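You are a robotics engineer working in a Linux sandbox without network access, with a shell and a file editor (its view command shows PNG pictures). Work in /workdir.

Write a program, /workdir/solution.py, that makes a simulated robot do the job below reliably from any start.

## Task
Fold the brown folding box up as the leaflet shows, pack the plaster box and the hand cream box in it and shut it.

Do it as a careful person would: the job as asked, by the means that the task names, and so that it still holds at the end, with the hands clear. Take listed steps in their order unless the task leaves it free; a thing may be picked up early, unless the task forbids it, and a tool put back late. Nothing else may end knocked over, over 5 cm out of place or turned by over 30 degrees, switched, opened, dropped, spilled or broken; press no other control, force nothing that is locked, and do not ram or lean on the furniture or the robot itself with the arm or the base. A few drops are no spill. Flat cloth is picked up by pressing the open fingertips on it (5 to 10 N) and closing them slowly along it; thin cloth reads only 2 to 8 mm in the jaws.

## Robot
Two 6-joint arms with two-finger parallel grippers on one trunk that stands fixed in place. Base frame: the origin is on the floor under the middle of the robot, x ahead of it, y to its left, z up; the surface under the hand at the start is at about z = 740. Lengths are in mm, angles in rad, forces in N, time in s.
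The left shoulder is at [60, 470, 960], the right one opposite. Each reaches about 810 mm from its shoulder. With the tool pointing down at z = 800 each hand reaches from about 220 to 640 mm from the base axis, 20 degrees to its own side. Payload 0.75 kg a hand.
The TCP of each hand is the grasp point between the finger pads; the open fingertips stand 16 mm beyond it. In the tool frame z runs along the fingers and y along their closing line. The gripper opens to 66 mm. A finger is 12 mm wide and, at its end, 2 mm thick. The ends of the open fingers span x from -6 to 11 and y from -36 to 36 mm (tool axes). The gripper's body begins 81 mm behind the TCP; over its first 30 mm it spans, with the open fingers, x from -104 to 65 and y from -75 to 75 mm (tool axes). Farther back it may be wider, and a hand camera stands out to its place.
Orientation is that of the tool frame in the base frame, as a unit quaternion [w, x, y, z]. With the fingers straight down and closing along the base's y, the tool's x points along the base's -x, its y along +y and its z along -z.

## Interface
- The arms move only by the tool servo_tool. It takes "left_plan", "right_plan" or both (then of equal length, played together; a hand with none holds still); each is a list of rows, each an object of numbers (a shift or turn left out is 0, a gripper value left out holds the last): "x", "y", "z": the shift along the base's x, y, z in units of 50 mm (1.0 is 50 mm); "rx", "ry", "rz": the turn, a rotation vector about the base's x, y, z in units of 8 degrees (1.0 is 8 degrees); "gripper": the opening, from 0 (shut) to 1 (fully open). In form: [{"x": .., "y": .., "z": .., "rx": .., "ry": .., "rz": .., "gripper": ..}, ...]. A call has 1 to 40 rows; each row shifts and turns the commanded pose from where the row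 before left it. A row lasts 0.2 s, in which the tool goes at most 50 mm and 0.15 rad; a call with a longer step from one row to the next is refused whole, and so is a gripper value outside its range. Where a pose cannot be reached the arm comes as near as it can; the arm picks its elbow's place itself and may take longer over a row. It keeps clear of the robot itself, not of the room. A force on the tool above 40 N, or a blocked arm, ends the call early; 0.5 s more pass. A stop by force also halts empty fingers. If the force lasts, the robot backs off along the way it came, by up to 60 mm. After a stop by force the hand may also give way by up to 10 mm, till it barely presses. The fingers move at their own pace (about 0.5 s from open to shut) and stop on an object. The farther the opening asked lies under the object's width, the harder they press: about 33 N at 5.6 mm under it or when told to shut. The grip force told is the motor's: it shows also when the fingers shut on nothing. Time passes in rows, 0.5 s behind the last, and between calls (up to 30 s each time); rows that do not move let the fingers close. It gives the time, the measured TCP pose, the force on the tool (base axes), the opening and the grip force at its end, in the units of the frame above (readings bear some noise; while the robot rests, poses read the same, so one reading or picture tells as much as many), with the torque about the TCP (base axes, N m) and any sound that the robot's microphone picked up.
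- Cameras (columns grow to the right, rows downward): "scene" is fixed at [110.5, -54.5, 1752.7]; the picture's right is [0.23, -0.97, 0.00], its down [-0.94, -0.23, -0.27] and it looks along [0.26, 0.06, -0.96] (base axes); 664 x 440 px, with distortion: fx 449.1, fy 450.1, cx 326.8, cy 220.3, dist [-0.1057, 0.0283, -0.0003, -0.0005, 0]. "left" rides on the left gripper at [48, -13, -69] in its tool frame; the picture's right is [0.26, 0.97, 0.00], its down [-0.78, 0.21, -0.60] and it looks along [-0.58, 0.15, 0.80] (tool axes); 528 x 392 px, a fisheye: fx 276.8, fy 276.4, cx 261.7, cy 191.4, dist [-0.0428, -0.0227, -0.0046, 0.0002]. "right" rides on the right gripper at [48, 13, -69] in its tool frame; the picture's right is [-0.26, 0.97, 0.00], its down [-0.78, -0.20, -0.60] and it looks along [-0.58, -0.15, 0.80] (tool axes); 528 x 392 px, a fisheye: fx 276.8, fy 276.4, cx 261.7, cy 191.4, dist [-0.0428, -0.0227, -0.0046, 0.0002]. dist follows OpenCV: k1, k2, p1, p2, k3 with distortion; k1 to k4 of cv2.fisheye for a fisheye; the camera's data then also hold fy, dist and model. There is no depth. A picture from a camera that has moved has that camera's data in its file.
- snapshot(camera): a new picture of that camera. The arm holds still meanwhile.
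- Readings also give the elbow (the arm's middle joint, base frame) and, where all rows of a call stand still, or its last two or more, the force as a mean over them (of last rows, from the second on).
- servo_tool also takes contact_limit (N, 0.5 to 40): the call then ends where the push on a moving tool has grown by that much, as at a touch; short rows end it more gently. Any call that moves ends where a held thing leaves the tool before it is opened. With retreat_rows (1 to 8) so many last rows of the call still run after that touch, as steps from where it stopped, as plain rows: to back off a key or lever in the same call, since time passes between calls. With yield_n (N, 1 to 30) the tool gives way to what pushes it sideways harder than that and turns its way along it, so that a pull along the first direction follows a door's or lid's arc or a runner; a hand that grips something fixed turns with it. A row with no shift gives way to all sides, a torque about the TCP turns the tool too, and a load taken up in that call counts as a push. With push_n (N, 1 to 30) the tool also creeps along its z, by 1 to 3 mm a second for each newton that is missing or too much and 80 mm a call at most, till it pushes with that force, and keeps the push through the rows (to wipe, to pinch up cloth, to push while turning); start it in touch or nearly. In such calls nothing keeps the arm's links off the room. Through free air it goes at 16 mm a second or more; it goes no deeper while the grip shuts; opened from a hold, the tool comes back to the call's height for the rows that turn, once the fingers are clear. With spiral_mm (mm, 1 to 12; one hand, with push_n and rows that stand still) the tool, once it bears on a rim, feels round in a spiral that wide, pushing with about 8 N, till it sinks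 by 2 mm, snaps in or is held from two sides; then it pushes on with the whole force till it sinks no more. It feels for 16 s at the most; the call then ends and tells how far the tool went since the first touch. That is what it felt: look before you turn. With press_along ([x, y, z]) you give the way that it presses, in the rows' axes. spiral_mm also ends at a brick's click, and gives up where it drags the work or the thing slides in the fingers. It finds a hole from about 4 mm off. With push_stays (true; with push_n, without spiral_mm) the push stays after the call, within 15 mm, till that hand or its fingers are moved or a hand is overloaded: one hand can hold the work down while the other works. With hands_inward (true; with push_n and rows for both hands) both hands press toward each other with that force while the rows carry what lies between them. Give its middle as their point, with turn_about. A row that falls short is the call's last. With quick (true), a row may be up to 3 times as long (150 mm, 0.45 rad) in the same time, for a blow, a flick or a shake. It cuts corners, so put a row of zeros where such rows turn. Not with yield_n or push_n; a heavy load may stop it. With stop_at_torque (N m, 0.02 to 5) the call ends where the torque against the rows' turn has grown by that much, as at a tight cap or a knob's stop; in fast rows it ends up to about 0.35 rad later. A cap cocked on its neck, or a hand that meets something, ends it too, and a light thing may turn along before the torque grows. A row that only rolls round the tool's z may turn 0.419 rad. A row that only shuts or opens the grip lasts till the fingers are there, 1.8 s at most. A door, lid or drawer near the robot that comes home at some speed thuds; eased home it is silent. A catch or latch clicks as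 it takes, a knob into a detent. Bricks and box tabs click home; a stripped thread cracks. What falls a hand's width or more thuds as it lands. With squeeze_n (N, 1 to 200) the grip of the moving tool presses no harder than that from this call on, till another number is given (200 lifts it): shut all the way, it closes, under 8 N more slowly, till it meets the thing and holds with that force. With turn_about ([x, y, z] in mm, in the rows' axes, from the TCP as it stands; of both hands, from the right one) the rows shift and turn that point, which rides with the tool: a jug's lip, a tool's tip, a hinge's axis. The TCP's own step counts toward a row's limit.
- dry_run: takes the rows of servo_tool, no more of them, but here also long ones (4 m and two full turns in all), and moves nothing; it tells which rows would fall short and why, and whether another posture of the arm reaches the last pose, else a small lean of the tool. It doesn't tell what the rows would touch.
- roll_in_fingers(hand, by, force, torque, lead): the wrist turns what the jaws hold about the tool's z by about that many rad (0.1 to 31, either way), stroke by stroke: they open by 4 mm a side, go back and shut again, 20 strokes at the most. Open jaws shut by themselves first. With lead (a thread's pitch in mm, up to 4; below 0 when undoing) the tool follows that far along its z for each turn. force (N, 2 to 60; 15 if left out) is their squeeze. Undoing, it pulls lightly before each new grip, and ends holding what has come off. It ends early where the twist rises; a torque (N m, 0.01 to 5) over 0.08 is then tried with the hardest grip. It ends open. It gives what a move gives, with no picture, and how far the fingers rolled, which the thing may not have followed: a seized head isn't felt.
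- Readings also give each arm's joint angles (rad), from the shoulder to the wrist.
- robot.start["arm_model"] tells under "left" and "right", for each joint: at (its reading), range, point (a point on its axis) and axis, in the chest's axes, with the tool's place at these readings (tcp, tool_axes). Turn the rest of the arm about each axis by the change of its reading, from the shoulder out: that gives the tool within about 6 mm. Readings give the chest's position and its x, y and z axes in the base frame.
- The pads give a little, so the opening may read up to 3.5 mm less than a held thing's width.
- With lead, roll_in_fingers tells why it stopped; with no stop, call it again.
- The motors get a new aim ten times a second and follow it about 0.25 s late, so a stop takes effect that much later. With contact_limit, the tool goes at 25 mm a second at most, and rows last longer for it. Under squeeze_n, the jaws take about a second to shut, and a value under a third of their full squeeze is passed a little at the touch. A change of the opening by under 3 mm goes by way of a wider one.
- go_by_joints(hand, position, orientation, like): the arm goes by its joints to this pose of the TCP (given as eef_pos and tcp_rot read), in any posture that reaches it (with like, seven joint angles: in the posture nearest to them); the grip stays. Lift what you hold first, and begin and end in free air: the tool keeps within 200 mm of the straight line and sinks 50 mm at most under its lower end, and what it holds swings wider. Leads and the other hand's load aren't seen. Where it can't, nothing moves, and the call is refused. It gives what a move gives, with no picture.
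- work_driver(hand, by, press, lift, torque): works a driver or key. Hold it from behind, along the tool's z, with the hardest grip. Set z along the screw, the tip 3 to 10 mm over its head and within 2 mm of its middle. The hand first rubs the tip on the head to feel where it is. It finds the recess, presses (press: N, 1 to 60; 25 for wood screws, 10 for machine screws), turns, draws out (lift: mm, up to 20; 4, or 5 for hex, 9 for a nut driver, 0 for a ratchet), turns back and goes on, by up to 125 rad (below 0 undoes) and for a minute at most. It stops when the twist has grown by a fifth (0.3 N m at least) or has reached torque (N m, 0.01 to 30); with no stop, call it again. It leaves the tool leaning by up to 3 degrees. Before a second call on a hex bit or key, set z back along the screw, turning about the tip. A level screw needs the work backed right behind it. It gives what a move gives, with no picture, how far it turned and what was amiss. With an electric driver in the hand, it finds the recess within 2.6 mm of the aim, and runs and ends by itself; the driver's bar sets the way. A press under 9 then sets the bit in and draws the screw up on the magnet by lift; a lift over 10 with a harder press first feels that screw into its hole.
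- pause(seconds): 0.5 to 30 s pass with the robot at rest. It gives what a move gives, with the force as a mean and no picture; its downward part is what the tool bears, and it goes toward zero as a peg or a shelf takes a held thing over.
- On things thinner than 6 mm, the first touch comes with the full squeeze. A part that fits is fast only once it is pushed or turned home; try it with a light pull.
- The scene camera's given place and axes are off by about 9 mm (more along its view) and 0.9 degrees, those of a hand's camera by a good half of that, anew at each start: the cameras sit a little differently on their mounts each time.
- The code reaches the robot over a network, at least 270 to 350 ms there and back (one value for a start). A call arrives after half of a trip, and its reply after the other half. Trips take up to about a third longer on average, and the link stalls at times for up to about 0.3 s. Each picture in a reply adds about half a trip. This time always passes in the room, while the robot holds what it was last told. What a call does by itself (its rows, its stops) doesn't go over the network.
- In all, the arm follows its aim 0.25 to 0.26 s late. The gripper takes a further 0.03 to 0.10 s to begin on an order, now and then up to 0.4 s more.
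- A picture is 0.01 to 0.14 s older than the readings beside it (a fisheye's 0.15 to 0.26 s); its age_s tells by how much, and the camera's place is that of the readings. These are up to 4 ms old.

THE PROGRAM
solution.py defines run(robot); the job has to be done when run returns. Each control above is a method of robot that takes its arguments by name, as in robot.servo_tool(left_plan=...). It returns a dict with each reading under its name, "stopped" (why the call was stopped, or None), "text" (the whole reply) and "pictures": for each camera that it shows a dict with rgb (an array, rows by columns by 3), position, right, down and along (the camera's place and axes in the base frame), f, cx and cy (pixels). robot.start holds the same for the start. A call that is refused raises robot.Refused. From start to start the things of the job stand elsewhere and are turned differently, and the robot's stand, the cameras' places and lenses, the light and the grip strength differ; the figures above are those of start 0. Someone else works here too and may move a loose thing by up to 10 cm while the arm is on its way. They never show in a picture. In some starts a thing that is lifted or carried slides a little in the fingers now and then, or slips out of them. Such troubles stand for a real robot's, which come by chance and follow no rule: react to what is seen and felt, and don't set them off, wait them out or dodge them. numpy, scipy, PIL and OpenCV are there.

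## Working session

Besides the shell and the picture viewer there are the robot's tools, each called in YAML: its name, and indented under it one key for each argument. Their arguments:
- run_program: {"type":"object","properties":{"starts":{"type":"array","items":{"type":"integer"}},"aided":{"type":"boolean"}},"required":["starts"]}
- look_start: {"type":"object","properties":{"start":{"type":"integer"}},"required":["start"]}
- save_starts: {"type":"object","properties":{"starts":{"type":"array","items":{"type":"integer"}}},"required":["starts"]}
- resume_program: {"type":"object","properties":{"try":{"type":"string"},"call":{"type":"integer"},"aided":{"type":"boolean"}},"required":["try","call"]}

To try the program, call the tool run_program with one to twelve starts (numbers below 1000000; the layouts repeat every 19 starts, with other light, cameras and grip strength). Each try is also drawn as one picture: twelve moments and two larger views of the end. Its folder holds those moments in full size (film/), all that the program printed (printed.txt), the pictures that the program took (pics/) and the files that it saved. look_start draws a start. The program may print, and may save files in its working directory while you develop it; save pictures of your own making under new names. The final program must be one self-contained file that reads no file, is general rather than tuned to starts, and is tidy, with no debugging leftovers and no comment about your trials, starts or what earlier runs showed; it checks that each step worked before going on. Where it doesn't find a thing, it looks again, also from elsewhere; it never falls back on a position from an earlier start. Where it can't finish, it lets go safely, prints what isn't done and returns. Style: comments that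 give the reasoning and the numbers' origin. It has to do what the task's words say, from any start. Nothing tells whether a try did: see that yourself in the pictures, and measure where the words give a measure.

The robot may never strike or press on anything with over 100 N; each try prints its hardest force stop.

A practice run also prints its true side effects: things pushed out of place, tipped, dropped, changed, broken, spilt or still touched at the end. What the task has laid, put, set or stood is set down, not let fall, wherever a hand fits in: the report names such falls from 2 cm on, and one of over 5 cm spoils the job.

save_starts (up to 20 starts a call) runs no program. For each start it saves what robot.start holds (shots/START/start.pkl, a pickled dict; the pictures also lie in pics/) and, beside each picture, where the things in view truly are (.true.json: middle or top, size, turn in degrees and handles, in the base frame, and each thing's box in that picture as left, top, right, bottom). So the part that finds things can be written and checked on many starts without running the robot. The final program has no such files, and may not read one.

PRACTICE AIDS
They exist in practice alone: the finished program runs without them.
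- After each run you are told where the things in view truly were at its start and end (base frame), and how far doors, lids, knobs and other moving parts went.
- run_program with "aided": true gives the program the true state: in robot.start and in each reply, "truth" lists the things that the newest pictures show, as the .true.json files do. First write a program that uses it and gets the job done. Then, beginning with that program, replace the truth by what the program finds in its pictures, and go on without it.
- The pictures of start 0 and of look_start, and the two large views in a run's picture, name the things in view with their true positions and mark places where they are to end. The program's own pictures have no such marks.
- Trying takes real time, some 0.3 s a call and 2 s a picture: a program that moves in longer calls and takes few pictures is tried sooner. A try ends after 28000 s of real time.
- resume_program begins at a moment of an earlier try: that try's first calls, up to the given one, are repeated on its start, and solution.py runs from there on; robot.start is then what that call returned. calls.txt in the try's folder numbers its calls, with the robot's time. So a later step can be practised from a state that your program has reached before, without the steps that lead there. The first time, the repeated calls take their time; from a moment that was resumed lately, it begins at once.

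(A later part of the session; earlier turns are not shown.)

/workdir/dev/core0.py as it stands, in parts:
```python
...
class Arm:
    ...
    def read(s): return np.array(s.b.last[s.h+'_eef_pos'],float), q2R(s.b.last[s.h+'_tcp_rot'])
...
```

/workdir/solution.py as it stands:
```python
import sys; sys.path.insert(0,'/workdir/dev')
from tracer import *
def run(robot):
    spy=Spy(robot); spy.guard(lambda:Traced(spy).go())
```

```bash
cd /workdir; cat src/f_fold.py
```

```text
from e_eyes import *
# ---------------------------------------------------------------- folding

# A crease that is held for this long keeps 0.6 of its angle, so 155 degrees leave a right angle.
SETTING = 8
AHEAD = np.array([0, 1.0, 0])


class Folder(Observer):
    """The steps of the leaflet. The left hand works at the lid's end, the right at the front."""

    def other(self, arm):
        return self.right if arm is self.left else self.left

    def off_bench(self):
        """How far the box is from its working place, in units of what the arms' reach allows."""
        return max(abs(self.box.state[key] - BENCH[key]) / room
                   for key, room in (("x", 13), ("y", 14), ("yaw", 5)))

    def to_bench(self, point):
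        """The Points that take a hand along while the box goes to its working place."""
        points = []
        for self.box in self.box.toward(BENCH, 7):
            points.append(point())
        return points

    def slide_blank(self):
        """Both hands press on the flat blank and slide it. They lean as far as their reach needs."""
        def on(arm, z, force=SLACK):
            return self.at((0, 140 * arm.side - 20, z), axes[arm], 40, force=force)

        axes = dict.fromkeys(self.arms, tool(0))
        for arm in self.arms:
            distance = np.linalg.norm((on(arm, 0).place - arm.shoulder)[:2])
            axes[arm] = tool(0, max(distance - 560, 0) / 3.6, -50 * arm.side - self.box.state["yaw"])
        self.follow({arm: arm.path(on(arm, 70), on(arm, 16)) for arm in self.arms})
        stages = [[on(arm, 5) for arm in self.arms]]
        stages += self.to_bench(lambda: [on(arm, 5, -8 * UP) for arm in self.arms])
        self.follow({arm: arm.path(*points, step=7) for arm, points in zip(self.arms, zip(*stages))},
                    touching=True)

    def slide_tray(self):
        """One hand takes the box by its near side and slides it."""
        arm = self.left if self.box.state["y"] > 140 else self.right

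        def grip(z=25, opening=0):
            return self.at((1 - HALF_X, 0, z), self.facing(arm, 20), opening)

        self.stand_by(*self.arms)
        self.move(arm, grip(90, 40), grip(25, 40), step=15)
        self.push(arm, grip())
        self.push(arm, *self.to_bench(grip), step=7)
        self.push(arm, grip(25, 40))

    def centre(self, tolerance=1.0):
        """Bring the box to its working place, if it is not near enough to that."""
        for _ in range(6):
            if self.off_bench() < tolerance:
                return
            if self.box.state["near side"] > 80:
                self.slide_tray()
            else:
                self.slide_blank()
            self.stand_by(*self.arms)
            self.survey()
        raise Trouble("the box does not slide to where both hands reach it")

    def hold(self, arm, x, y, force=16, height=80):
        """Press the floor on the table with both fingertips."""
        axes = self.facing(arm, 15 if arm is self.left else 28)
        self.move(arm, *self.rise(arm, height), self.at((x, y, height), axes),
                  self.at((x, y, 15), axes))
        self.push(arm, self.at((x, y, 3), axes), Point(force=force * arm.downward()))

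    def braced(self, arm, *points, step=3):
        """A push during which the holding hand leans against it, so that the box stays put."""
        holder, path = self.other(arm), arm.path(*points, step=step)
        brace = [holder.goal._replace(force=np.r_[-0.65 * point.force[:2], holder.goal.force[2]])
                 for point in path]
        self.follow({arm: path, holder: brace}, touching=True)

    def around(self, hinge, outward, axes):
        """Gives Points for the outer fingertip by its angle and radius about a crease of the floor.

        It presses toward the crease and pulls along the arc; the hand leans out by `lean`.
        """
        hinge, outward = np.r_[hinge, 0.5], np.r_[outward, 0.0]

        def point(angle, radius, press=0, pull=0, lean=5, lift=0, opening=JAW):
            radial = outward * cosd(angle) + UP * sind(angle)
            along = UP * cosd(angle) - outward * sind(angle)
            return self.at(hinge + radius * radial + lift * UP,
                           turn(np.cross(UP, outward) * np.radians(lean)) @ axes,
                           opening, outward, pull * along - press * radial)

        return point

    def pry(self, arm, point, radii, angles, press, pull):
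        """Lift a flat panel by the friction of a fingertip that is pressed against its edge."""
        width = radii[0]
        self.move(arm, point(0, width + 6, lift=80), point(0, width + 6, lift=10))
        self.braced(arm, point(0, width + 6), point(0, width + 6, 0, -3), point(0, width, 4, -3),
                    point(0, width, press, -3))
        self.braced(arm, *[point(angle, radius, press, pull)
                           for angle, radius in zip(angles, radii)], step=width / 15)
        self.wait(3)
        self.braced(arm, point(angles[-1], radii[-1]), point(angles[-1] - 5, width + 10), step=10)

    def raise_side(self, k):
        """Step 2. The side is folded over to its stop, from where it springs back to upright."""
        arm, name = self.left, SIDE_NAME[k] + " side"
        if self.box.state[name] < 12:
            self.hold(self.right, -20 * k, 5, 20)
            self.survey(("left", "scene"))
            self.pry(arm, self.around((k * HALF_X, 28), (k, 0), self.facing(arm, 3)),
                     [WALL] * 7, np.linspace(4, 42, 7), 14, 5)
            self.hold(self.right, -20 * k, -25, height=15)
            start = 16
        else:
            self.hold(self.right, -20 * k, -25)
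            self.survey(("left", "scene"))
            start = min(self.box.state[name], 70)
        point = self.around((k * HALF_X, 50), (k, 0), self.facing(arm, 15))

        def under(angle, touch=1):
            # The edge now lies 11 mm up the finger's pad, which leans by 12 degrees.
            x, z = WALL * cosd(angle) + 1.5 * sind(angle) - 2.3, WALL * sind(angle) - 11
            return point(np.degrees(np.arctan2(z, x)), np.hypot(x, z) + 7 * (1 - touch),
                         touch * np.interp(angle, [10, 30, 60], [8, 6, 0]),
                         touch * min(4, (angle - start) / 3), lean=8)

        if arm.goal.place[2] > TABLE + 70:
            self.move(arm, point(0, WALL + 8, lift=80))
        self.braced(arm, under(start, 0), step=8)
        self.braced(arm, *[under(angle) for angle in np.linspace(start, 75, 9)], step=4)
        self.braced(arm, *[point(angle, 40, 0, np.interp(angle, [130, 160], [5, 12]), lift=1,
                                 lean=np.interp(angle, [90, 130, 160], [8, 5, 0]))
                           for angle in np.linspace(85, 156, 6)], step=4)
        lowest = arm.goal.place[2]
        for _ in range(3):
            short = arm.pose()[0][2] - lowest
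            if short > 1 and arm.force()[2] < 28:
                self.push(arm, Point(arm.goal.place - min(short, 6) * UP))
        self.wait(SETTING)
        self.braced(arm, point(100, 45), point(90, 90), step=10)
        self.stand_by(*self.arms)
        self.survey(expected={name: 94, SIDE_NAME[k] + " front ear": -30,
                              SIDE_NAME[k] + " back ear": -30})
        self.require(name, 88, 104)

    def fold_ear(self, k, e):
        """Step 3. One finger sweeps the ear in; then the jaws pinch it against its side."""
        arm = self.left if e > 0 else self.right
        name = f"{SIDE_NAME[k]} {END_NAME[e]} ear"
        axes = self.facing(arm, 26 if name == "far front ear" else 18)
        self.hold(self.other(arm), 18 * k, -5 - 20 * e)
        self.survey((arm.name, "scene"))

        def point(angle, radius, z, opening, finger, shift=(0, 0)):
            x, y = np.add(shift, (88 - radius * sind(angle), EAR_Y + radius * cosd(angle)))
            return self.at((k * x, e * y, z), axes, opening, (k * finger, 0, 0))

        def sweep(angle, opening, radius=45, z=9):
            # Pushed higher up, the ear would tilt the side and dig into the floor.
            return point(angle, radius, z, opening, 1, (0, 5))

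        def pinch(angle, opening, radius=38, z=29, inward=0):
            return point(angle, radius, z, opening, -1, (-inward, 0))

        if self.box.state[name] < 45:
            behind = np.clip(self.box.state[name] - 20, -65, -30)
            self.move(arm, sweep(behind, JAW, 60, 80), sweep(behind, JAW, 60))
            self.push(arm, sweep(0, JAW), sweep(25, 50), *[sweep(a, 30) for a in (50, 75, 100)],
                      step=8)
            self.wait(5)
            self.move(arm, sweep(70, 30), sweep(35, 30, 62), pinch(32, 44, 68), step=15)
        else:
            self.move(arm, pinch(32, 44, 68, 80), pinch(32, 44, 68))
        self.push(arm, pinch(105, 44), step=10)
        self.push(arm, pinch(106, 37), pinch(120, 33), step=30)
        self.push(arm, pinch(132, 28, 36, inward=2), pinch(143, 23, 36, inward=3), step=30)
        self.wait(SETTING)
        self.move(arm, pinch(125, 32, 36, inward=3), pinch(100, 39), pinch(75, 39),
                  pinch(70, 39, z=85), step=20)
        self.stand_by(*self.arms)
        self.survey(expected={name: 86, SIDE_NAME[k] + " side": 91})
        self.require(name, 76, 100)

    def raise_front(self):
        """Step 4."""
        arm = self.right
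        point = self.around((0, -HALF_Y), (0, -1), tool(0))
        # The three panels buckle as they rise, so their edge comes nearer to the crease.
        angles = np.linspace(4, 46, 8)
        self.pry(arm, point, 110 - angles ** 2 / 200, angles, 9, 3)
        self.braced(arm, point(2, 120, lean=15), point(2, 120, lean=15, opening=20), step=10)
        self.braced(arm, *[point(angle, 104 - 10 * sind(angle), 4 * cosd(angle) ** 2, 2, lean=15,
                                 opening=20) for angle in np.linspace(2, 88, 9)], step=6)
        self.wait(3)
        self.survey(("right", "scene"), {"front wall": 75, "wall top": 25})
        self.move(arm, self.astride(-124, 104, 20), self.astride(-124, 134, 20), step=15)
        self.require("front wall", 55, 100)

    def astride(self, y, z, opening, lean=15, finger=AHEAD):
        """A Point with the fingers in line across the front wall."""
        return self.at((0, y, z), tool(0, lean, 90), opening, finger)

    def roll_front(self):
        """Step 5. One finger rolls the inner wall over the ears; the other backs the front wall."""
        arm, point = self.right, self.astride
        if self.box.state["wall top"] + self.box.state["inner wall"] < 60:
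            self.move(arm, point(-180, 134, 10), point(-180, 45, 10), step=15)
            self.push(arm, point(-119, 72, 10), point(-82, 86, 10), step=6)
            for angle, opening in ((30, 25), (60, 42), (90, 52)):
                self.push(arm, point(-74 + 36 * sind(angle), 53 + 36 * cosd(angle), opening), step=8)
        else:
            # It has been rolled before and has sprung out again.
            self.move(arm, *[point(-140, z, JAW, 45, -AHEAD) for z in (100, 33)], step=15)
            self.push(arm, point(-78, 36, JAW, 45, -AHEAD))
        self.push(arm, point(-40, 41, 48), step=8)
        # The box is let go, so that it centres itself between the closing fingers.
        self.move(self.left, Point(force=SLACK), self.at((0, 65, 85), self.facing(self.left, 15)))
        self.stand_by(self.left)
        self.heard = ""
        # The tabs scrape over the floor. They jam unless the grip is low and the tray hangs in it.
        for stage in ((-42, 30, 40, 8), (-46, 20, 36, 2), (-52, 11, 27, 2), (-58, 12, 20, 3),
                      (-62, 15, 15, 4), (-69, 18, 2, 4)):
            self.push(arm, point(*stage), step=8)

    def pinch_front(self):
        """Squeeze the rolled wall again and again, until the tabs are over their slots."""
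        arm, point = self.right, self.astride
        for _ in range(6):
            if arm.width() > 9.5:
                opening = arm.width() + 4
                self.push(arm, point(opening / 2 - 75, 14, opening, 2), Point(),
                          point(opening / 2 - 75, 9, opening, 2))
                self.push(arm, point(-69, 14, 2, 3), Point())
        self.push(arm, point(-69, 10, 2, 2))
        opening = 26 if arm.width() < 12 else JAW
        self.move(arm, *[point(opening / 2 - 73, z, opening, 2) for z in (12, 14, 16, 110)], step=10)
        self.stand_by(arm)
        self.box.state |= {"wall top": 82, "inner wall": 97}
        self.box.state |= {name: 90 for name in HINGES if name.endswith(("side", "ear"))}
        self.survey(expected={"front wall": 90})
        self.require("front wall", 82, 98)

    def hold_front(self, x=0):
        """Press on the top of the front wall, leaning away from the lid."""
        arm = self.right

        def point(z, press=0):
            return self.at((x, -70, z), self.facing(arm, 45), force=-press * UP)

        self.move(arm, *self.rise(arm, 70), point(70))
        self.push(arm, point(59), point(59, 14))

    def seat_tabs(self):
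        """The end of step 5: each of the two tabs clicks into the floor."""
        for x in (0, -30, 30):
            self.hold_front(x)
            if self.heard.count("click") >= 2:
                self.stand_by(self.right)
                return self.survey()
        raise Trouble("the tabs have not clicked")

    def fold_front(self):
        """Steps 4 and 5, from wherever they have got to."""
        if self.box.state["front wall"] < 80:
            self.hold(self.left, 0, 15)
            self.survey(("right", "scene"))
            if self.box.state["front wall"] < 30:
                self.raise_front()
            self.roll_front()
        else:
            self.move(self.right, self.astride(-60, 90, 26, 2), self.astride(-60, 14, 26, 2), step=15)
        self.pinch_front()
        self.seat_tabs()

    def raise_back(self):
        """Step 6. The right hand tips the tray, so that the left gets under the far end of the lid."""
        arm, holder = self.left, self.right

        def grip(tilt=0, opening=3, z=22, press=0):
            return self.at([0, -78, tilt / 6] + rot_x(tilt) @ [0, 5, z], tool(0, tilt, 90), opening,
                           force=-press * UP)

        def sweep(angle, radius, z=2):
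            return self.at((0, HALF_Y + radius * cosd(angle), z + radius * sind(angle)),
                           self.facing(arm, 33), 50)

        self.move(holder, grip(0, 36, 80), grip(0, 36), step=15)
        self.push(holder, grip())
        self.push(holder, grip(6), grip(12))
        self.move(arm, sweep(22, 320), sweep(3, 280), sweep(3, 222), step=20)
        self.push(arm, sweep(14, 226), step=10)
        self.push(holder, grip(6), grip(press=10))
        self.push(arm, *[sweep(angle, 222) for angle in range(30, 101, 10)], step=12)
        self.wait(3)
        self.move(arm, sweep(80, 226), sweep(60, 226), sweep(45, 226), step=20)
        self.push(holder, grip(), grip(0, 36))
        self.move(holder, grip(0, 36, 80))
        self.hold_front()
        # With the back wall stopped by the ears, the lid's own crease gives.
        self.push(arm, *[sweep(angle, 222) for angle in range(50, 91, 10)],
                  *[sweep(angle, 165, 54) for angle in range(100, 143, 7)], step=15)
        self.wait(SETTING)
        self.move(arm, sweep(110, 170, 54), sweep(85, 222), sweep(60, 230), sweep(60, 300), step=20)
        self.box.state |= {"back wall": 47, "lid": 27}
        self.stand_by(arm)
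        self.survey(expected={"back wall": 47, "lid": 27})
        self.require("back wall", 35, 70)
        self.require("lid", 12, 45)

    def twist(self, name, grip, angles, approach, opening):
        """Grip a panel of the raised lid and turn it through these angles about its crease."""
        arm = self.left
        if not self.right.goal.force.any():
            self.hold_front()
        self.move(arm, grip(angles[0], approach, opening))
        self.survey(expected={key: self.box.state[key] for key in ("back wall", "lid")})
        self.move(arm, grip(angles[0], approach, opening), grip(angles[0], 0, opening), step=20)
        self.push(arm, Point(opening=0))
        if arm.width() < 0.8:
            raise Trouble(f"the fingers have missed the {name}")
        self.push(arm, *[grip(angle) for angle in angles], step=8)
        self.wait(SETTING)
        rest = 0.61 * angles[-1]
        self.push(arm, grip(0.8 * angles[-1]), grip(rest), step=8)
        self.push(arm, Point(opening=25))
        self.move(arm, grip(rest, approach, 25))
        self.stand_by(arm)

    def on_panel(self, name, place, slant, hand, opening, changes):
        """A Point with a panel between the jaws, coming from the flap's end."""
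        axes, shift = self.box.but(changes).frames()[name]
        jaws = axes @ rot_z(slant) @ np.array([[-hand, 0, 0], [0, 0, -1], [0, -hand, 0]])
        return Point(shift + axes @ np.r_[place, 0] - 3 * jaws[:, 0], jaws, opening, SLACK)

    def fold_wing(self, k):
        """Step 7. As the wing nears the lid, the hand slants to stay clear of that."""
        name = SIDE_NAME[k] + " wing"

        def grip(angle, out=0, opening=0):
            return self.on_panel(name, (118 * k, 233 + out), -k * np.interp(angle, [80, 145], [10, 42]),
                                 k, opening, {name: angle})

        self.twist(name, grip, np.linspace(self.box.state[name], 163, 17), 110, 50)
        self.survey(expected={"lid": 21, "flap": -39, name: 93})
        self.require(name, 80, 110)

    def fold_flap(self):
        """The rest of step 7. The lid is bent back a little, to make room for the hand."""
        state = self.box.state

        def grip(angle, out=0, opening=0):
            bend = np.interp(angle, [state["flap"], state["flap"] + 60], [0, 1])
            changes = {"flap": angle, "lid": state["lid"] - 8 * bend,
                       "back wall": state["back wall"] - 5 * bend}
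            return self.on_panel("flap", (0, 288 + out), max(angle, 0) / 4, 1, opening, changes)

        self.twist("flap", grip, np.linspace(state["flap"], 100, 14), 65, JAW)
        self.survey(expected={"back wall": 34, "lid": 21, "flap": 56})
        self.require("flap", 40, 100)

    def shut(self):
        """Step 8. One left finger keeps the back wall up while the other lowers the lid."""
        arm, helper = self.left, self.right

        def behind(y, z, lean):
            return self.at((0, y, z), tool(0, lean, -90), finger=AHEAD - UP)

        def before(y, z, press=0, lean=47):
            return self.at((0, y, z), self.facing(helper, lean), force=-press * UP)

        # The right fingertips keep the box from sliding away.
        self.move(helper, before(-100, 70), before(-95, 38, lean=42), before(-83, 38, lean=42),
                  step=15)
        self.move(arm, behind(300, 200, 40), behind(225, 44, 55), step=20)
        self.push(arm, behind(95, 44, 55), step=8)
        self.push(arm, behind(80, 44, 45), behind(80, 44, 38), behind(80, 44, 32))
        self.box.state["back wall"] = 90
        self.survey(("right", "scene"), {"lid": 64, "flap": 56})
        self.require("lid", 55, 70)
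        y, z = HALF_Y - LID * sind(self.box.state["lid"]), 54.5 + LID * cosd(self.box.state["lid"])
        arc = [before(y - 4 - 31 * sind(angle), z + 31 * cosd(angle))
               for angle in np.linspace(100, 183, 9)]
        self.move(helper, before(-115, 52), before(-115, z + 5), arc[0], step=20)
        # The flap has to point back at the hinge to pass behind the front wall.
        self.push(helper, *arc)
        self.follow({helper: helper.path(before(-62, 68), step=4),
                     arm: arm.path(behind(80, 43, 27), behind(80, 42, 23), step=1.5)}, touching=True)
        self.move(helper, before(-100, 75), step=10)
        self.survey(("right", "scene"), {"lid": 78, "flap": 96})
        self.require("flap", 80, 130)
        self.push(arm, behind(80, 42, 18), behind(80, 42, 14))
        self.move(helper, before(-90, 90), before(-58, 85))
        self.push(helper, before(-58, 58), before(-58, 58, 1.5))
        self.move(arm, behind(90, 55, 25), behind(130, 130, 25), step=10)
        self.wait(SETTING)
        self.box.state |= {"back wall": 89, "lid": 92, "flap": 88}
        self.stand_by(*self.arms)
        self.survey(expected={"lid": 92, "flap": 88})
        self.require("lid", 85, 99)
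```

```bash
cd /workdir; cat src/a_geometry.py src/b_arm.py
```

```text
"""Fold the brown box as the leaflet shows, pack the two goods in it and shut it.

Lengths are in mm and forces in N. Joint angles are in rad, all other angles in degrees.
"""
import contextlib
import copy
import itertools
import re
from collections import namedtuple

import cv2
import numpy as np
from scipy.spatial.transform import Rotation

TABLE = 740.0
UP = np.array([0, 0, 1.0])
SLACK = np.zeros(3)


class Trouble(Exception):
    """A step did not go as planned."""


class OutOfReach(Trouble):
    """A pose lies beyond what an arm can do."""


# ---------------------------------------------------------------- geometry

def sind(a):
    return np.sin(np.radians(a))


def cosd(a):
    return np.cos(np.radians(a))


def unit(v):
    return np.asarray(v, float) / (np.linalg.norm(v, axis=-1, keepdims=True) + 1e-9)


def turn(vector):
    return cv2.Rodrigues(np.asarray(vector, float))[0]


def turn_vector(matrix):
    return Rotation.from_matrix(matrix).as_rotvec()


def rot_x(a):
    return turn([np.radians(a), 0, 0])


def rot_y(a):
    return turn([0, np.radians(a), 0])


def rot_z(a):
    return turn([0, 0, np.radians(a)])


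def tool(yaw, lean=0, toward=0):
    """Fingers down, then leaned so that they point toward the azimuth given.

    At yaw 0 they close along y and the camera is on the -x side.
    """
    return rot_z(toward) @ rot_y(-lean) @ rot_z(yaw - toward) @ np.diag([-1.0, 1, -1])
from a_geometry import *
# ---------------------------------------------------------------- arms

# Link lengths and joint ranges as robot.start["arm_model"] gives them.
UPPER_ARM = np.array([59.55, 0, 300])
FOREARM = 300.0
HAND = 199.7
JOINT_LOW = np.array([-3.05, -1.81, 0.04, -3.05, -1.83, -3.05])
JOINT_HIGH = np.array([3.05, 1.22, 3.10, 3.05, 2.19, 3.05])
TIP = np.array([0, 0, 16.0])
JAW = 66.0
# How far the joints give under load, in N mm per rad.
STIFFNESS = np.array([180, 240, 240, 30, 150, 10]) * 1000.0
# Sag and friction of the joints, fitted to their readings after moves through free air.
SAG = np.radians([0, 0.68, 0.41, 1.9, 0.66, 0])
PLAY = np.radians([0.17, 0.5, 0.21, 0.07, 0.22, 0.22])
PLAY_BY_WEIGHT = np.radians([0, 0.33, 0.3, 0.6, 0, 0])

# A point of a path: place between the fingertips, tool axes, opening, force to exert.
Point = namedtuple("Point", "place axes opening force", defaults=(None,) * 4)


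class Arm:
    """One arm, commanded by where its fingertips truly are.

    The readings are off by an offset in each joint, which calibration finds. Friction makes a
    joint trail its command by a band of play, so the command is made to lead by that band.
    """

    def __init__(self, name, reading):
        self.name = name
        self.side = 1 if name == "left" else -1
        self.shoulder = np.array([60, 470 * self.side, 960.0])
        self.offsets = np.zeros(6)
        self.reading = reading
        self.opening = min(self.width(), JAW)
        self.friction = 1.0
        # Covariance of the command's place and turn and of the friction, see learn().
        self.doubt = np.diag([0] * 6 + [0.15 ** 2])
        self.restart()

    def restart(self):
        """At the start and after a stop, the command is the one that holds the arm where it is."""
        q = self.read_joints()
        self.command = self.forward(q + 0.85 * self.give(q, SLACK))[:2]
        self.goal = Point(*self.pose(), self.opening, np.zeros(3))
        self.lead = np.zeros(6)
        self.halted = True
        self.doubt = np.diag([2.5 ** 2] * 3 + [0.006 ** 2] * 3 + [self.doubt[6, 6]])

    def forward(self, q):
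        """The TCP, the tool's axes, and a point on and the direction of each joint's axis."""
        spin = -self.side
        waist = turn([0, 0, spin * q[0]])
        upper = waist @ turn([0, q[1], 0])
        fore = upper @ turn([0, q[2], 0])
        rolled = fore @ turn([0, 0, spin * q[3]])
        axes = rolled @ turn([0, q[4], 0]) @ turn([0, 0, spin * q[5]])
        elbow = self.shoulder + upper @ UPPER_ARM
        wrist = elbow + fore[:, 2] * FOREARM
        pivots = np.array([self.shoulder, self.shoulder, elbow, wrist, wrist, wrist])
        lines = np.array([spin * waist[:, 2], waist[:, 1], waist[:, 1],
                          spin * fore[:, 2], rolled[:, 1], spin * axes[:, 2]])
        return wrist + axes[:, 2] * HAND, axes, pivots, lines

    def inverse(self, tcp, axes):
        """Joint angles, elbow up, for a pose of the TCP."""
        wrist = tcp - axes[:, 2] * HAND - self.shoulder
        d, a, b = np.linalg.norm(wrist), np.linalg.norm(UPPER_ARM), FOREARM
        d = min(d, a + b - 0.01)
        azimuth = np.arctan2(wrist[1], wrist[0])
        polar = np.arctan2(np.hypot(wrist[0], wrist[1]), wrist[2])
        upper = (polar - np.arccos((a * a + d * d - b * b) / (2 * a * d))
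                 - np.arctan2(UPPER_ARM[0], UPPER_ARM[2]))
        fore = polar + np.arccos((b * b + d * d - a * a) / (2 * b * d))
        m = (turn([0, 0, azimuth]) @ turn([0, fore, 0])).T @ axes
        spin = -self.side
        return np.array([spin * azimuth, upper, fore - upper, spin * np.arctan2(m[1, 2], m[0, 2]),
                         np.arccos(m[2, 2]), spin * np.arctan2(m[2, 1], -m[2, 0])])

    def read_pose(self):
        w, x, y, z = self.reading[self.name + "_tcp_rot"]
        return (np.array(self.reading[self.name + "_eef_pos"], float),
                Rotation.from_quat([x, y, z, w]).as_matrix())

    def read_joints(self):
        return self.inverse(*self.read_pose())

    def width(self):
        return self.reading[self.name + "_width"]

    def force(self):
        return np.array(self.reading[self.name + "_contact_force"], float)

    def pose(self):
        tcp, axes = self.forward(self.read_joints() + self.offsets)[:2]
        return tcp + axes @ TIP, axes

    def joints_for(self, point):
        """What the joints have to read for the fingertips to be at this point."""
        q = self.inverse(point.place - point.axes @ TIP, point.axes) - self.offsets
        aim = q + self.give(q, point.force)
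        # Under 0.35 rad the elbow is so nearly straight that the arm cannot be steered.
        if min(q[2], aim[2]) < 0.35 or np.any(aim - self.play(q) < JOINT_LOW + 0.01) \
                or np.any(aim + self.play(q) > JOINT_HIGH - 0.01):
            raise OutOfReach(f"the {self.name} hand cannot reach {point.place.round()}")
        return q

    def path(self, *points, step=30):
        """One point for each row along straight lines. What a point leaves out stays as it is."""
        last, out = self.goal, []
        for point in points:
            point = Point(*(old if new is None else new for old, new in zip(last, point)))
            q0, q1 = self.joints_for(last), self.joints_for(point)
            swing = turn_vector(point.axes @ last.axes.T)
            # The shortest turn may lead the wrist past its stop, so long ones go by the joints.
            by_joints = abs(q1[5] - q0[5]) > 1.2
            angle = np.abs(q1 - q0)[[0, 3, 4, 5]].sum() if by_joints else np.linalg.norm(swing)
            count = int(np.ceil(max(np.linalg.norm(point.place - last.place) / step, angle / 0.11,
                                    np.linalg.norm(point.force - last.force) / 4, 1)))
            for t in np.arange(1, count + 1) / count:
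                axes = (self.forward(q0 + (q1 - q0) * t + self.offsets)[1] if by_joints
                        else turn(swing * t) @ last.axes)
                between = Point(*(old + (new - old) * t for old, new in zip(last, point)))
                out.append(between._replace(axes=axes))
            last = point
        return out

    def weight(self, q):
        """The lever of the arm's weight about each joint, in forearm lengths."""
        _, axes, pivots, lines = self.forward(q)
        levers = pivots[3] - pivots + 78 * axes[:, 2]
        levers[:2] += 0.64 * (pivots[2] - pivots[:2])
        return -np.cross(lines, levers)[:, 2] / FOREARM

    def give(self, q, force):
        """How far the joints bend under the arm's weight while the fingertips exert a force."""
        tcp, axes, pivots, lines = self.forward(q)
        return (np.cross(lines, tcp + axes @ TIP - pivots) @ force / STIFFNESS
                - SAG * self.weight(q))

    def downward(self):
        """The force to ask for to press straight down: the arm also draws in as it presses."""
        return 0.2 * unit((self.goal.place - self.shoulder) * (1, 1, 0)) - UP

    def play(self, q):
        """Half the friction band, which grows with the weight that a joint bears."""
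        return (PLAY + PLAY_BY_WEIGHT * np.abs(self.weight(q))) * [1, self.friction, 1, 1, 1, 1]

    def rows(self, path):
        """The rows of servo_tool for a path."""
        def solve(point):
            q = self.inverse(point.place - point.axes @ TIP, point.axes) - self.offsets
            return q, self.give(q, point.force)

        before, bent_before = self.read_joints(), solve(self.goal)[1]
        self.expected, self.slid = self.read_joints(), np.zeros(6)
        rows = []
        for point in path:
            q, bent = solve(point)
            play = self.play(q)
            # The lead crosses the band within the first millimetre or two of a new direction.
            self.lead = np.clip(self.lead + 12 * (q - before) + 3 * (bent - bent_before),
                                -play, play)
            before, bent_before = q, bent
            aim = q + self.lead
            slide = np.clip(self.expected, aim - play, aim + play) - self.expected
            self.slid = np.where(slide * self.slid < 0, 0, self.slid) + slide
            self.expected += slide
            tcp, axes = self.forward(aim + bent)[:2]
            shift, swing = tcp - self.command[0], turn_vector(axes @ self.command[1].T)
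            shift *= 49.5 / max(49.5, np.linalg.norm(shift))
            swing *= 0.148 / max(0.148, np.linalg.norm(swing))
            self.command = (self.command[0] + shift, turn(swing) @ self.command[1])
            row = dict(zip(("x", "y", "z", "rx", "ry", "rz"),
                           np.r_[shift / 50, np.degrees(swing) / 8].tolist()))
            if self.halted or abs(point.opening - self.opening) > 1e-6:
                self.opening, self.halted = point.opening, False
                row["gripper"] = float(np.clip(point.opening / JAW, 0, 1))
            rows.append(row)
        self.goal = path[-1]
        return rows

    def learn(self):
        """After a move through free air, correct what is believed of command and friction.

        The commanded pose is never told, so a Kalman filter infers it from the joints' misses.
        """
        q = self.read_joints()
        tcp, axes, pivots, lines = self.forward(q)
        moved = np.abs(self.slid) > np.radians(0.5)
        jacobian = np.c_[np.cross(lines, tcp - pivots), lines @ axes].T
        effect = np.c_[np.linalg.pinv(jacobian),
                       -np.eye(6)[1] * np.sign(self.slid) * self.play(q)][moved]
        self.doubt += np.diag([0.2 ** 2] * 3 + [0.0003 ** 2] * 3 + [0.01 ** 2])
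        if np.linalg.norm(tcp - self.forward(self.expected)[0]) > 8:
            self.doubt += np.diag([5 ** 2] * 3 + [0.01 ** 2] * 3 + [0])
        noise = np.radians(0.15) ** 2 * np.eye(moved.sum())
        gain = self.doubt @ effect.T @ np.linalg.inv(effect @ self.doubt @ effect.T + noise)
        change = gain @ (q - self.expected)[moved]
        self.doubt -= gain @ effect @ self.doubt
        self.command = (self.command[0] + change[:3], self.command[1] @ turn(change[3:6]))
        self.friction += change[6]


class Body:
    """Both arms and the calls that move them."""

    def __init__(self, robot):
        self.robot = robot
        reading = robot.pause(seconds=0.5)
        self.left, self.right = Arm("left", reading), Arm("right", reading)
        self.arms = (self.left, self.right)
        self.heard = ""
        self.carrying = False

    def call(self, name, **arguments):
        try:
            reply = getattr(self.robot, name)(**arguments)
        except self.robot.Refused as refusal:
            for arm in self.arms:
                arm.restart()
            raise Trouble(f"a call was refused: {refusal}")
        if "left_eef_pos" in reply:
            self.left.reading = self.right.reading = reply
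        self.heard += reply["text"]
        return reply

    def wait(self, seconds):
        self.call("pause", seconds=seconds)

    def follow(self, paths, touching=False):
        """Play a path for one arm or for both. A stop by force or by reach is a Trouble."""
        length, first = max(len(path) for path in paths.values()), 0
        resting = {arm: [arm.goal] for arm in self.arms if arm not in paths}
        for _ in range(length // 40 + 8):
            plans = {arm.name + "_plan":
                     arm.rows((path + path[-1:] * (length - len(path)))[first:first + 40])
                     for arm, path in paths.items()}
            reply = self.call("servo_tool", **plans)
            stopped = reply["stopped"] or ""
            if stopped or "out of reach" in reply["text"]:
                for arm in self.arms:
                    arm.restart()
                # Card that folds away between the fingers is told as a lost hold, and it can
                # jolt the resting hand. Then both hands take up their work again.
                row = re.search(r"row (\d+)", stopped)
                if self.carrying or not row or not (
                        "left the tool" in stopped
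                        or any(f"{arm.name} hand" in stopped for arm in resting)):
                    raise Trouble(stopped or "a move fell short")
                paths = resting | paths
                first += int(row[1]) - 1
                continue
            if not touching:
                for arm in paths.keys() - resting:
                    arm.learn()
            first += 40
            if first >= length:
                return
        raise Trouble("a move is stopped again and again")

    def move(self, arm, *points, step=30):
        self.follow({arm: arm.path(*points, step=step)})

    def push(self, arm, *points, step=4, **options):
        """A slow move in touch with something."""
        self.follow({arm: arm.path(*points, step=step)}, touching=True, **options)
```

```bash
cd /workdir; cat src/c_box.py src/e_eyes.py src/h_job.py
```

```text
from b_arm import *
# ---------------------------------------------------------------- the things

# The blank as the hand cameras measure it. Its own axes: origin in the middle of the floor,
# X across, Y toward the lid, Z up from the table.
CARD = 3.0
HALF_X, HALF_Y = 86.5, 76.5
WALL = 53.0
EAR_Y = 73.2
LID, LID_X, WING = 143.5, 82.3, 44.7

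Panel = namedtuple("Panel", "parent hinge axis outline")


def cut_blank():
    """The panels, parents first. Each outline begins and ends on the panel's hinge."""
    def across(parent, way, half):
        outline = half + [(-x, y) for x, y in reversed(half)]
        return Panel(parent, (0, half[0][1]), (way, 0), np.array(outline))

    panels = {
        "floor": across(None, 1, [(86.5, -76.5), (86.5, 76.5)]),
        "front wall": across("floor", -1, [(87.5, -76.5), (87.5, -129.5)]),
        "wall top": across("front wall", -1, [(85, -129.5), (85, -136.5)]),
        "inner wall": across("wall top", -1, [(84.5, -136.5), (81.5, -186.5), (65, -186.5),
                                              (63, -189.5), (32, -189.5), (30, -186.5)]),
        "back wall": across("floor", 1, [(85, 76.5), (85, 129.5)]),
        "lid": across("back wall", 1, [(82.3, 129.5), (82.3, 273)]),
        "flap": across("lid", 1, [(77, 273), (65, 318)]),
    }
    for name, k in (("near", -1), ("far", 1)):
        side = [(86.5, -73.2), (139.5, -73.2), (139.5, 73.2), (86.5, 73.2)]
        ear = [(90, 73.2), (90, 132.5), (126.5, 132.5), (138, 113), (138, 73.2)]
        wing = [(82.3, 136), (94, 141), (106, 152), (118, 169), (127, 188), (127, 249), (82.3, 265)]
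        panels[name + " side"] = Panel("floor", (k * 86.5, 0), (0, -k), np.array(side) * (k, 1))
        for end, e in ((" front ear", -1), (" back ear", 1)):
            panels[name + end] = Panel(name + " side", (0, e * 73.2), (e, 0),
                                       np.array(ear) * (k, e))
        panels[name + " wing"] = Panel("lid", (k * 82.3, 0), (0, -k), np.array(wing) * (k, 1))
    return panels


PANELS = cut_blank()
HINGES = list(PANELS)[1:]
SIDE_NAME = {-1: "near", 1: "far"}
END_NAME = {-1: "front", 1: "back"}


class Thing:
    """Something made of flat slabs that stands on the table, with axes of its own.

    Points along the rims of its slabs serve to draw it into a picture and to match it there.
    """

    def __init__(self, name, slabs):
        self.name = name
        self.state = {"x": 0.0, "y": 0.0, "z": TABLE, "yaw": 0.0}
        self.rims = []
        for outline, thickness in slabs:
            rim = []
            handed = np.sign(cv2.contourArea(np.float32(outline), True))
            for a, b in zip(outline, np.roll(outline, -1, axis=0)):
                count = int(np.linalg.norm(b - a) / 7) + 1
                dx, dy = unit(b - a)
                rim += [[np.r_[a + (b - a) * i / count, 0], [0, 0, thickness / 2], [dx, dy, 0],
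                         [handed * dy, -handed * dx, 0]] for i in range(count)]
            self.rims.append(np.array(rim))
        self.ends = np.cumsum([len(rim) for rim in self.rims])[:-1]

    def axes(self):
        return rot_z(self.state["yaw"])

    def to_base(self, place):
        return np.asarray(place, float) @ self.axes().T + [self.state[key] for key in "xyz"]

    def from_base(self, place):
        return (place - self.to_base([0, 0, 0])) @ self.axes()

    def but(self, changes):
        """A copy with some of its state changed."""
        other = copy.copy(self)
        other.state = self.state | changes
        return other

    def toward(self, changes, count):
        """Copies on the straight way to a changed state."""
        return [self.but({key: self.state[key] + t * (value - self.state[key])
                          for key, value in changes.items()}) for t in np.linspace(0, 1, count)]

    def rim(self):
        """The rim points' places, half thicknesses, directions and outward normals."""
        parts = []
        for rim, (axes, shift) in zip(self.rims, self.frames().values()):
            parts.append(rim @ axes.T)
            parts[-1][:, 0] += shift
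        return np.concatenate(parts).transpose(1, 0, 2)


class Box(Thing):
    """The folding box: where it lies and how far each crease is folded."""

    def __init__(self):
        super().__init__("folding box", [(panel.outline, CARD) for panel in PANELS.values()])
        self.state |= dict.fromkeys(HINGES, 0.0)

    def frames(self):
        """For each panel the turn and shift that take its flat middle plane to the base frame."""
        frames = {"floor": (self.axes(), self.to_base([0, 0, CARD / 2]))}
        for name in HINGES:
            panel = PANELS[name]
            fold = turn(np.array([*panel.axis, 0]) * np.radians(self.state[name]))
            hinge = np.array([*panel.hinge, 0])
            axes, shift = frames[panel.parent]
            frames[name] = (axes @ fold, shift + axes @ (hinge - fold @ hinge))
        return frames


class Good(Thing):
    """A block to pack. Its x runs along its length."""

    def __init__(self, name, size):
        self.size = np.array(size, float)
        corners = np.array([(1, 1), (-1, 1), (-1, -1), (1, -1)]) / 2
        super().__init__(name, [(corners * (a, b), c)
                                for a, b, c in (np.roll(size, -i) for i in range(3))])

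    def frames(self):
        middle = self.to_base([0, 0, self.size[2] / 2])
        return {i: (np.roll(self.axes(), -i, axis=1), middle) for i in range(3)}


GOODS = {"hand cream box": (118, 34, 26), "plaster box": (88, 52, 22)}
from d_vision import *
# ---------------------------------------------------------------- keeping track of the box

# Where the box is worked on: both arms reach all of it there.
BENCH = {"x": 383.0, "y": 73.0, "yaw": 2.0}
# Poses for calibration: place (y toward the hand's own side), yaw and lean. Their wide turns
# tell the errors of the joints from those of the camera's mount.
OUTLOOKS = (((-40, 80, 200), 0, 10), ((0, 140, 150), -90, 15), ((0, 40, 70), -90, 5),
            ((0, 110, 130), 90, 50), ((-30, 120, 120), 0, 35), ((-70, 70, 60), 0, 0),
            ((90, 60, 60), 90, 20), ((-80, 40, 60), 90, 15))


class Observer(Body):
    """The robot with its cameras, and what it has seen of the box."""

    def __init__(self, robot):
        super().__init__(robot)
        self.box = Box()
        self.cameras = {name: Camera(robot.start["pictures"][name], arm) for name, arm in
                        (("scene", None), ("left", self.left), ("right", self.right))}

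    def look(self, name):
        return View(self.cameras[name], self.call("snapshot", camera=name)["pictures"][name])

    def at(self, place, axes, opening=JAW, finger=None, force=SLACK):
        """A Point from the box's axes. The place is that of the middle between the fingertips,
        or of the fingertip that lies in the direction `finger`.
        """
        side = 0 if finger is None else np.sign(np.dot(finger, axes[:, 1]))
        axes = self.box.axes() @ axes
        # The middle of a fingertip lies 3 mm along the tool's x.
        return Point(self.box.to_base(place) - axes @ [3, side * opening / 2, 0], axes, opening,
                     self.box.axes() @ force)

    @staticmethod
    def facing(arm, lean):
        """Fingers side by side across the box, leaning in from the arm's own end of it."""
        return tool(90 * arm.side, lean, -90 * arm.side)

    def lid_is_up(self):
        return self.box.rim()[0][:, 2].max() > TABLE + 125

    def rise(self, arm, height):
        place = np.r_[arm.goal.place[:2], max(TABLE + height, arm.goal.place[2])]
        return Point(force=SLACK), Point(place)

    def park(self, *arms):
        """Out of the scene camera's sight of the table."""
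        self.follow({arm: arm.path(*self.rise(arm, 200),
                                   Point(np.array([300, 440 * arm.side, TABLE + 260]), tool(0), JAW),
                                   step=45) for arm in arms})

    def stand_by(self, *arms):
        """To where each hand is out of the other's way and its camera sees the whole box."""
        paths = {}
        for arm in arms:
            if arm is self.left and self.lid_is_up():
                points = *self.rise(arm, 270), self.at((-60, 230, 270), tool(0, 10, -90))
            else:
                points = *self.rise(arm, 80), self.at((0, 115 * arm.side, 130), self.facing(arm, 45))
            paths[arm] = arm.path(*points)
        self.follow(paths)

    def overlook(self, arm, y):
        """Pictures of the whole table: from a raised hand, and from above past that hand."""
        self.move(arm, *self.rise(arm, 200),
                  Point(np.array([270, y * arm.side, TABLE + 280]), tool(0, 15), JAW), Point(), step=45)
        return [self.look("scene"), self.look(arm.name)]

    def seek(self, thing, arm):
        """Search the table for a thing, from more places as long as it is not seen well."""
        finds = [self.look("scene").search(thing)]
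        for y in (200, 20, 380):
            if max(score for score, _ in finds) < 0.72:
                finds += [view.search(thing) for view in self.overlook(arm, y)]
        score, pose = max(finds, key=lambda find: find[0])
        if score < 0.5:
            raise Trouble(f"the {thing.name} is not to be seen")
        thing.state |= pose

    def calibrate(self, count):
        """Find the errors of joints and cameras from pictures of the flat blank."""
        self.park(*self.arms)
        self.seek(self.box, self.left)
        views = [self.look("scene")]
        for arm in self.arms:
            k = arm.side
            anchor = np.array([BENCH["x"], k * max(k * self.box.state["y"], -50), TABLE])
            for place, yaw, lean in OUTLOOKS[:count]:
                self.move(arm, Point(anchor + np.multiply(place, (1, k, 1)),
                                     tool(k * yaw, lean, -90 * k)), Point())
                views.append(self.look(arm.name))
            self.park(arm)
        # The deviations are those that the robot's description gives.
        unknowns = [(self.box.state, "x", 20), (self.box.state, "y", 20), (self.box.state, "yaw", 3)]
        for camera in self.cameras.values():
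            scale = 0.6 if camera.arm else 1
            unknowns += [(camera.error, i, scale * (7 if i < 3 else 0.012)) for i in range(6)]
        unknowns += [(arm.offsets, i, 0.03) for arm in self.arms for i in range(6)]
        confirmed, in_view, _ = fit(self.box, views, unknowns, 50)
        if confirmed.sum() < 40 * len(views) or np.any(confirmed < 0.7 * in_view - 5):
            raise Trouble("the pictures of the blank do not agree; it may have been moved")

    def survey(self, cameras=("left", "right", "scene"), expected=None):
        """Measure where the box lies, and the creases for which an angle is expected."""
        expected = expected or {}
        state = self.box.state
        views = [self.look(name) for name in cameras]
        pose = [(state, "x", 10), (state, "y", 10), (state, "yaw", 4)]
        before = dict(state)
        for guide in [None] + views[::-1]:
            state |= before | expected
            if guide:
                state |= guide.search(self.box)[1]
            fit(self.box, views, pose, 20)
            for name, angle in 2 * list(expected.items()):
                # Where a panel does not show in the outline, the expected angle stands.
                state[name] = max(np.arange(-70, 150, 7.0), key=lambda a: sum(
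                    view.agreement(self.box.but({name: a})) for view in views) - 2 * abs(a - angle))
            confirmed, in_view, _ = fit(self.box, views,
                                        pose + [(state, name, 10) for name in expected], 12)
            if confirmed.sum() > max(25, 0.6 * in_view.sum()):
                return
        state |= before
        raise Trouble("the box does not look as it should")

    def require(self, name, low, high):
        if not low <= self.box.state[name] <= high:
            raise Trouble(f"the {name} is at {self.box.state[name]:.0f} degrees")
from g_pack import *
# ---------------------------------------------------------------- the job

TRIES = 4
# What a step is called, what does it, and the creases that a failed try may have left anywhere.
Step = namedtuple("Step", "words action arguments creases", defaults=((), ()))


class Job(Packer):
    """The steps in their order, each tried again if it fails."""

    def steps(self):
        cream, plaster = self.goods
        lid = ("back wall", "lid", "flap")
        steps = [Step("lay the blank out", self.prepare)]
        for k, name in SIDE_NAME.items():
            steps.append(Step(f"raise the {name} side", self.raise_side, (k,),
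                              (name + " side", name + " front ear", name + " back ear")))
        for k, e in ((1, 1), (-1, 1), (-1, -1), (1, -1)):
            ear = f"{SIDE_NAME[k]} {END_NAME[e]} ear"
            steps.append(Step(f"fold the {ear} in", self.fold_ear, (k, e),
                              (ear, SIDE_NAME[k] + " side")))
        steps.append(Step("fold and lock the front wall", self.fold_front, (),
                          ("front wall", "wall top", "inner wall")))
        steps.append(Step("raise the back wall", self.raise_back, (), lid))
        for k, name in SIDE_NAME.items():
            steps.append(Step(f"fold the {name} wing in", self.fold_wing, (k,), (*lid, name + " wing")))
        return steps + [Step("fold the flap in", self.fold_flap, (), lid),
                        Step("pack the hand cream box", self.pack, (cream, -38)),
                        Step("pack the plaster box", self.pack, (plaster, 27)),
                        Step("shut the lid", self.shut, (), lid)]

    def prepare(self):
        """Calibrate roughly, make room, bring the blank to its working place and calibrate there."""
        self.calibrate(4)
        self.chart()
        self.clear_bench()
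        self.survey(("scene",))
        self.centre(0.4)
        self.calibrate(8)
        self.stand_by(*self.arms)

    def let_go(self):
        """Set down what is carried, stop pressing, open the fingers and draw both hands back."""
        for arm in self.arms:
            with contextlib.suppress(Trouble):
                if self.carrying and arm is self.right and arm.width() > 18:
                    self.push(arm, Point(np.r_[arm.goal.place[:2], TABLE + 8]), step=8)
            if arm is self.right:
                self.carrying = False
            with contextlib.suppress(Trouble):
                self.push(arm, Point(opening=max(arm.width() + 10, 30) if arm.width() < 56 else JAW,
                                     force=SLACK))
                self.push(arm, Point(arm.goal.place - 90 * arm.goal.axes[:, 2]), step=10)

    def attempt(self, step, first):
        for tried in range(TRIES):
            try:
                if tried and not first:
                    self.stand_by(*self.arms)
                    self.survey(expected={name: self.box.state[name] for name in step.creases})
                if not first:
                    self.centre()
                step.action(*step.arguments)
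                return True
            except Trouble as trouble:
                print(f"Trying to {step.words}: {trouble}.")
                self.let_go()
        return False

    def work(self):
        steps = self.steps()
        for i, step in enumerate(steps):
            if not self.attempt(step, i == 0):
                print("Not done: " + "; ".join(step.words for step in steps[i:]) + ".")
                return
        print("The box is folded, packed and shut.")


def run(robot):
    Job(robot).work()
```

```bash
cd /workdir; cat > dev/build <<'EOF'
#!/usr/bin/env python3
import glob,sys
parts=[]
for f in sorted(glob.glob('/workdir/src/[a-h]_*.py')):
    t=open(f).read()
    if t.startswith('from '): t=t.split('\n',1)[1]
    parts.append(t.strip('\n'))
open(sys.argv[1] if len(sys.argv)>1 else '/workdir/solution.py','w').write('\n\n\n'.join(parts)+'\n')
EOF
chmod +x dev/build; dev/build tmp/built.py; python3 -c "
import ast;ast.parse(open('/workdir/tmp/built.py').read())"; wc tmp/built.py; A=195 B=262 W=170 dev/lg 070_start7 'zzz'
```

```text
 1498  8449 70746 tmp/built.py
## /workdir/runs/070_start7
197    see err [-5.1 -1.8  0.2] FFE 85/89~9 FS 89/89~0 117/117 102/103 173/176
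197 == MARK 6 fold the far front ear in t=338
198 hold:71 L(-1,19,14) e(-1,1,-1) F(0,0,1) 
199 hold:73 L(2,17,3) e(2,0,1) F(1,-1,24) 
201    see err [-4.9 -2.2  0.3] 96/96 214/217
202 pry:101 [L(2,-1,22)] R(1,-160,14) e(-2,0,1) F(1,1,1) 
203 pry:102 L(1,19,3) e(1,0,1) F(0,9,16) R(2,-153,2) e(-1,0,-1) F(-4,-18,2) 
204 pry:104 L(1,18,3) e(1,-1,0) F(0,4,20) R(-8,-101,72) e(-11,11,-3) F(-3,-5,1) top=10
205 pry:106 [L(0,5,20)] 
206 pry:107 L(1,18,3) e(1,0,1) F(3,-7,19) R(2,-134,81) e(-1,0,-1) F(3,4,0) 
207 raise_front:196 L(1,18,3) e(1,0,1) F(4,-6,21) R(1,-185,6) e(-2,1,-1) F(4,3,-1) w20 
208 raise_front:197 L(1,20,3) e(1,1,1) F(1,-3,19) R(3,-69,98) e(0,1,1) F(-2,-5,2) w20 front=61 top=44 inner=12
209 raise_front:199 [L(0,-1,20)] front=66 top=39 inner=10
211    see err [-5.4 -1.7 -0.1] front 68/67~1 top 46/39~1 28/29 224/225
212 raise_front:201 [L(1,-1,20)] R(3,-133,130) e(0,0,-1) F(0,-1,-1) w20 front=35 top=20 inner=2
213 roll_front:212 [L(0,-1,19)] R(3,-185,44) e(0,0,0) F(0,1,1) w9.4 
214 roll_front:213 [L(1,-2,19)] R(3,-88,82) e(0,-1,-3) F(-4,-6,0) w9.2 front=76 top=28 inner=5
215 roll_front:215 [L(1,-2,21)] R(4,-70,80) e(1,-2,-1) F(-3,-6,1) w25 front=90 top=31
216 roll_front:215 [L(1,-1,19)] R(4,-62,68) e(1,1,2) F(-3,-5,4) w41 top=53 inner=12 NFE=90
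217 roll_front:215 [L(1,-2,21)] R(4,-61,50) e(1,2,4) F(1,1,4) w52 front=87 top=80
218 roll_front:220 [L(1,-2,20)] R(4,-61,40) e(1,2,5) F(2,1,6) w48 front=85 top=93 inner=15 NS=90
219 roll_front:222 L(0,70,84) e(0,2,0) F(2,-2,-2) 
220 stand_by:62 L(2,117,129) e(2,0,1) F(2,-2,-2) inner=16
221 roll_front:228 R(5,-59,33) e(2,3,6) F(-2,-5,4) w40 front=88 top=97 inner=26
222 roll_front:228 R(4,-61,24) e(1,3,5) F(3,4,3) w39 inner=38 ! stopped in row 2 (right hand): the held thing left the tool; the commanded pose is now the measured one
223 roll_front:228 L(-1,118,126) e(-1,0,-1) F(4,-1,-1) R(2,-66,19) e(-1,-2,-1) F(-2,-3,5) w34 inner=48 box(393,67,1,0)
224 roll_front:228 R(3,-66,16) e(0,0,6) F(-2,-2,1) w30 g3 inner=54 box(393,69,1,0) ! stopped in row 2 (right hand): the held thing left the tool; the commanded pose is no
225 roll_front:228 L(0,118,128) e(0,1,0) F(-1,0,-2) R(4,-66,10) e(1,0,0) F(1,-1,6) w26 g2 inner=62
226 roll_front:228 R(2,-69,10) e(-1,-1,-1) F(2,2,-3) w22 g10 top=88 inner=75
227 roll_front:228 R(2,-71,12) e(-1,-1,-2) F(3,4,-2) w18 g12 top=78 inner=91
228 roll_front:228 R(2,-71,17) e(-1,-1,-1) F(-1,0,-3) w12.9 g20 front=90 top=71 inner=104 box(392,72,1,2)
229 pinch_front:236 R(3,-74,9) e(0,1,0) F(-1,-1,1) w17 box(393,70,1,0)
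230 pinch_front:238 R(2,-71,12) e(-1,-1,-2) F(-1,0,-3) w8.7 g16 inner=109 box(391,75,2,1)
231 pinch_front:239 R(2,-71,9) e(-1,-1,-1) F(-3,-5,2) w8.6 g16 
232 pinch_front:241 R(4,-74,110) e(1,-1,0) F(-1,-1,-1) w25 
236    see err [-4.9 -1.6  0.1] front 89/90~1 119/119 53/55 164/167
237 hold_front:255 R(-1,-70,69) e(-1,2,1) F(-2,-1,2) w64 
238 hold_front:256 R(1,-71,58) e(1,1,1) F(3,4,23) w64 
239 hold_front:255 R(-29,-70,69) e(1,2,1) F(3,2,-1) 
240 hold_front:256 R(-30,-71,58) e(0,1,1) F(5,3,22) 
241 hold_front:255 R(30,-74,68) e(0,-2,0) F(-2,-2,1) 
242 hold_front:256 R(31,-72,58) e(1,1,1) F(5,3,23) 
242 TROUBLE Trouble('the tabs have not clicked') ['fold_front:278', 'seat_tabs:265']
243 let_go:52 L(0,115,129) e(1,0,1) F(1,0,1) [R(4,3,24)] 
244 let_go:54 L(-1,180,191) e(0,1,-1) F(0,0,-2) [R(4,3,23)] 
245 let_go:52 R(31,-70,62) e(1,3,5) F(-1,0,-2) 
246 let_go:54 R(30,-133,121) e(0,2,1) F(4,3,-2) 
250    see err [-4.8 -1.9  0. ] front 90/90~1 top 81/70~9 inner 98/108~10 122/122 57/59 163/165
251 fold_front:276 R(2,-71,14) e(-1,2,0) F(1,1,1) w27 
252 pinch_front:236 R(3,-75,8) e(0,0,-1) F(1,2,1) w30 
253 pinch_front:238 R(3,-70,14) e(0,0,0) F(0,0,-3) w8.5 g18 box(392,77,1,1)
254 pinch_front:239 R(3,-70,10) e(0,0,0) F(-5,-6,0) w8.5 g18 
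255 pinch_front:241 R(4,-74,108) e(1,-1,-1) F(0,0,-3) w26 front=88 top=69 inner=87 box(393,59,1,15)
256 stand_by:62 R(1,-117,128) e(1,0,0) F(4,2,-2) front=52 top=54 inner=64 NFE=88 box(407,59,-8,0)
259    see err [-5.  -2.   0.2] front 53/52~1 130/133 46/59 154/155
259 TROUBLE Trouble('the front wall is at 53 degrees') ['fold_front:277', 'pinch_front:246', 'require:129']
260 let_go:52 L(-36,127,128) e(1,-1,0) F(2,-1,-1) 
261 let_go:54 L(-48,189,190) e(-1,-1,-1) F(0,-1,-2) 
262 let_go:52 R(1,-103,130) e(-1,1,2) F(1,1,2) 
Trying to fold and lock the front wall: the front wall is at 53 degrees.
Trying to fold and lock the front wall: the tabs have not clicked.
Trying to fold and lock the front wall: the tabs have not clicked.
```

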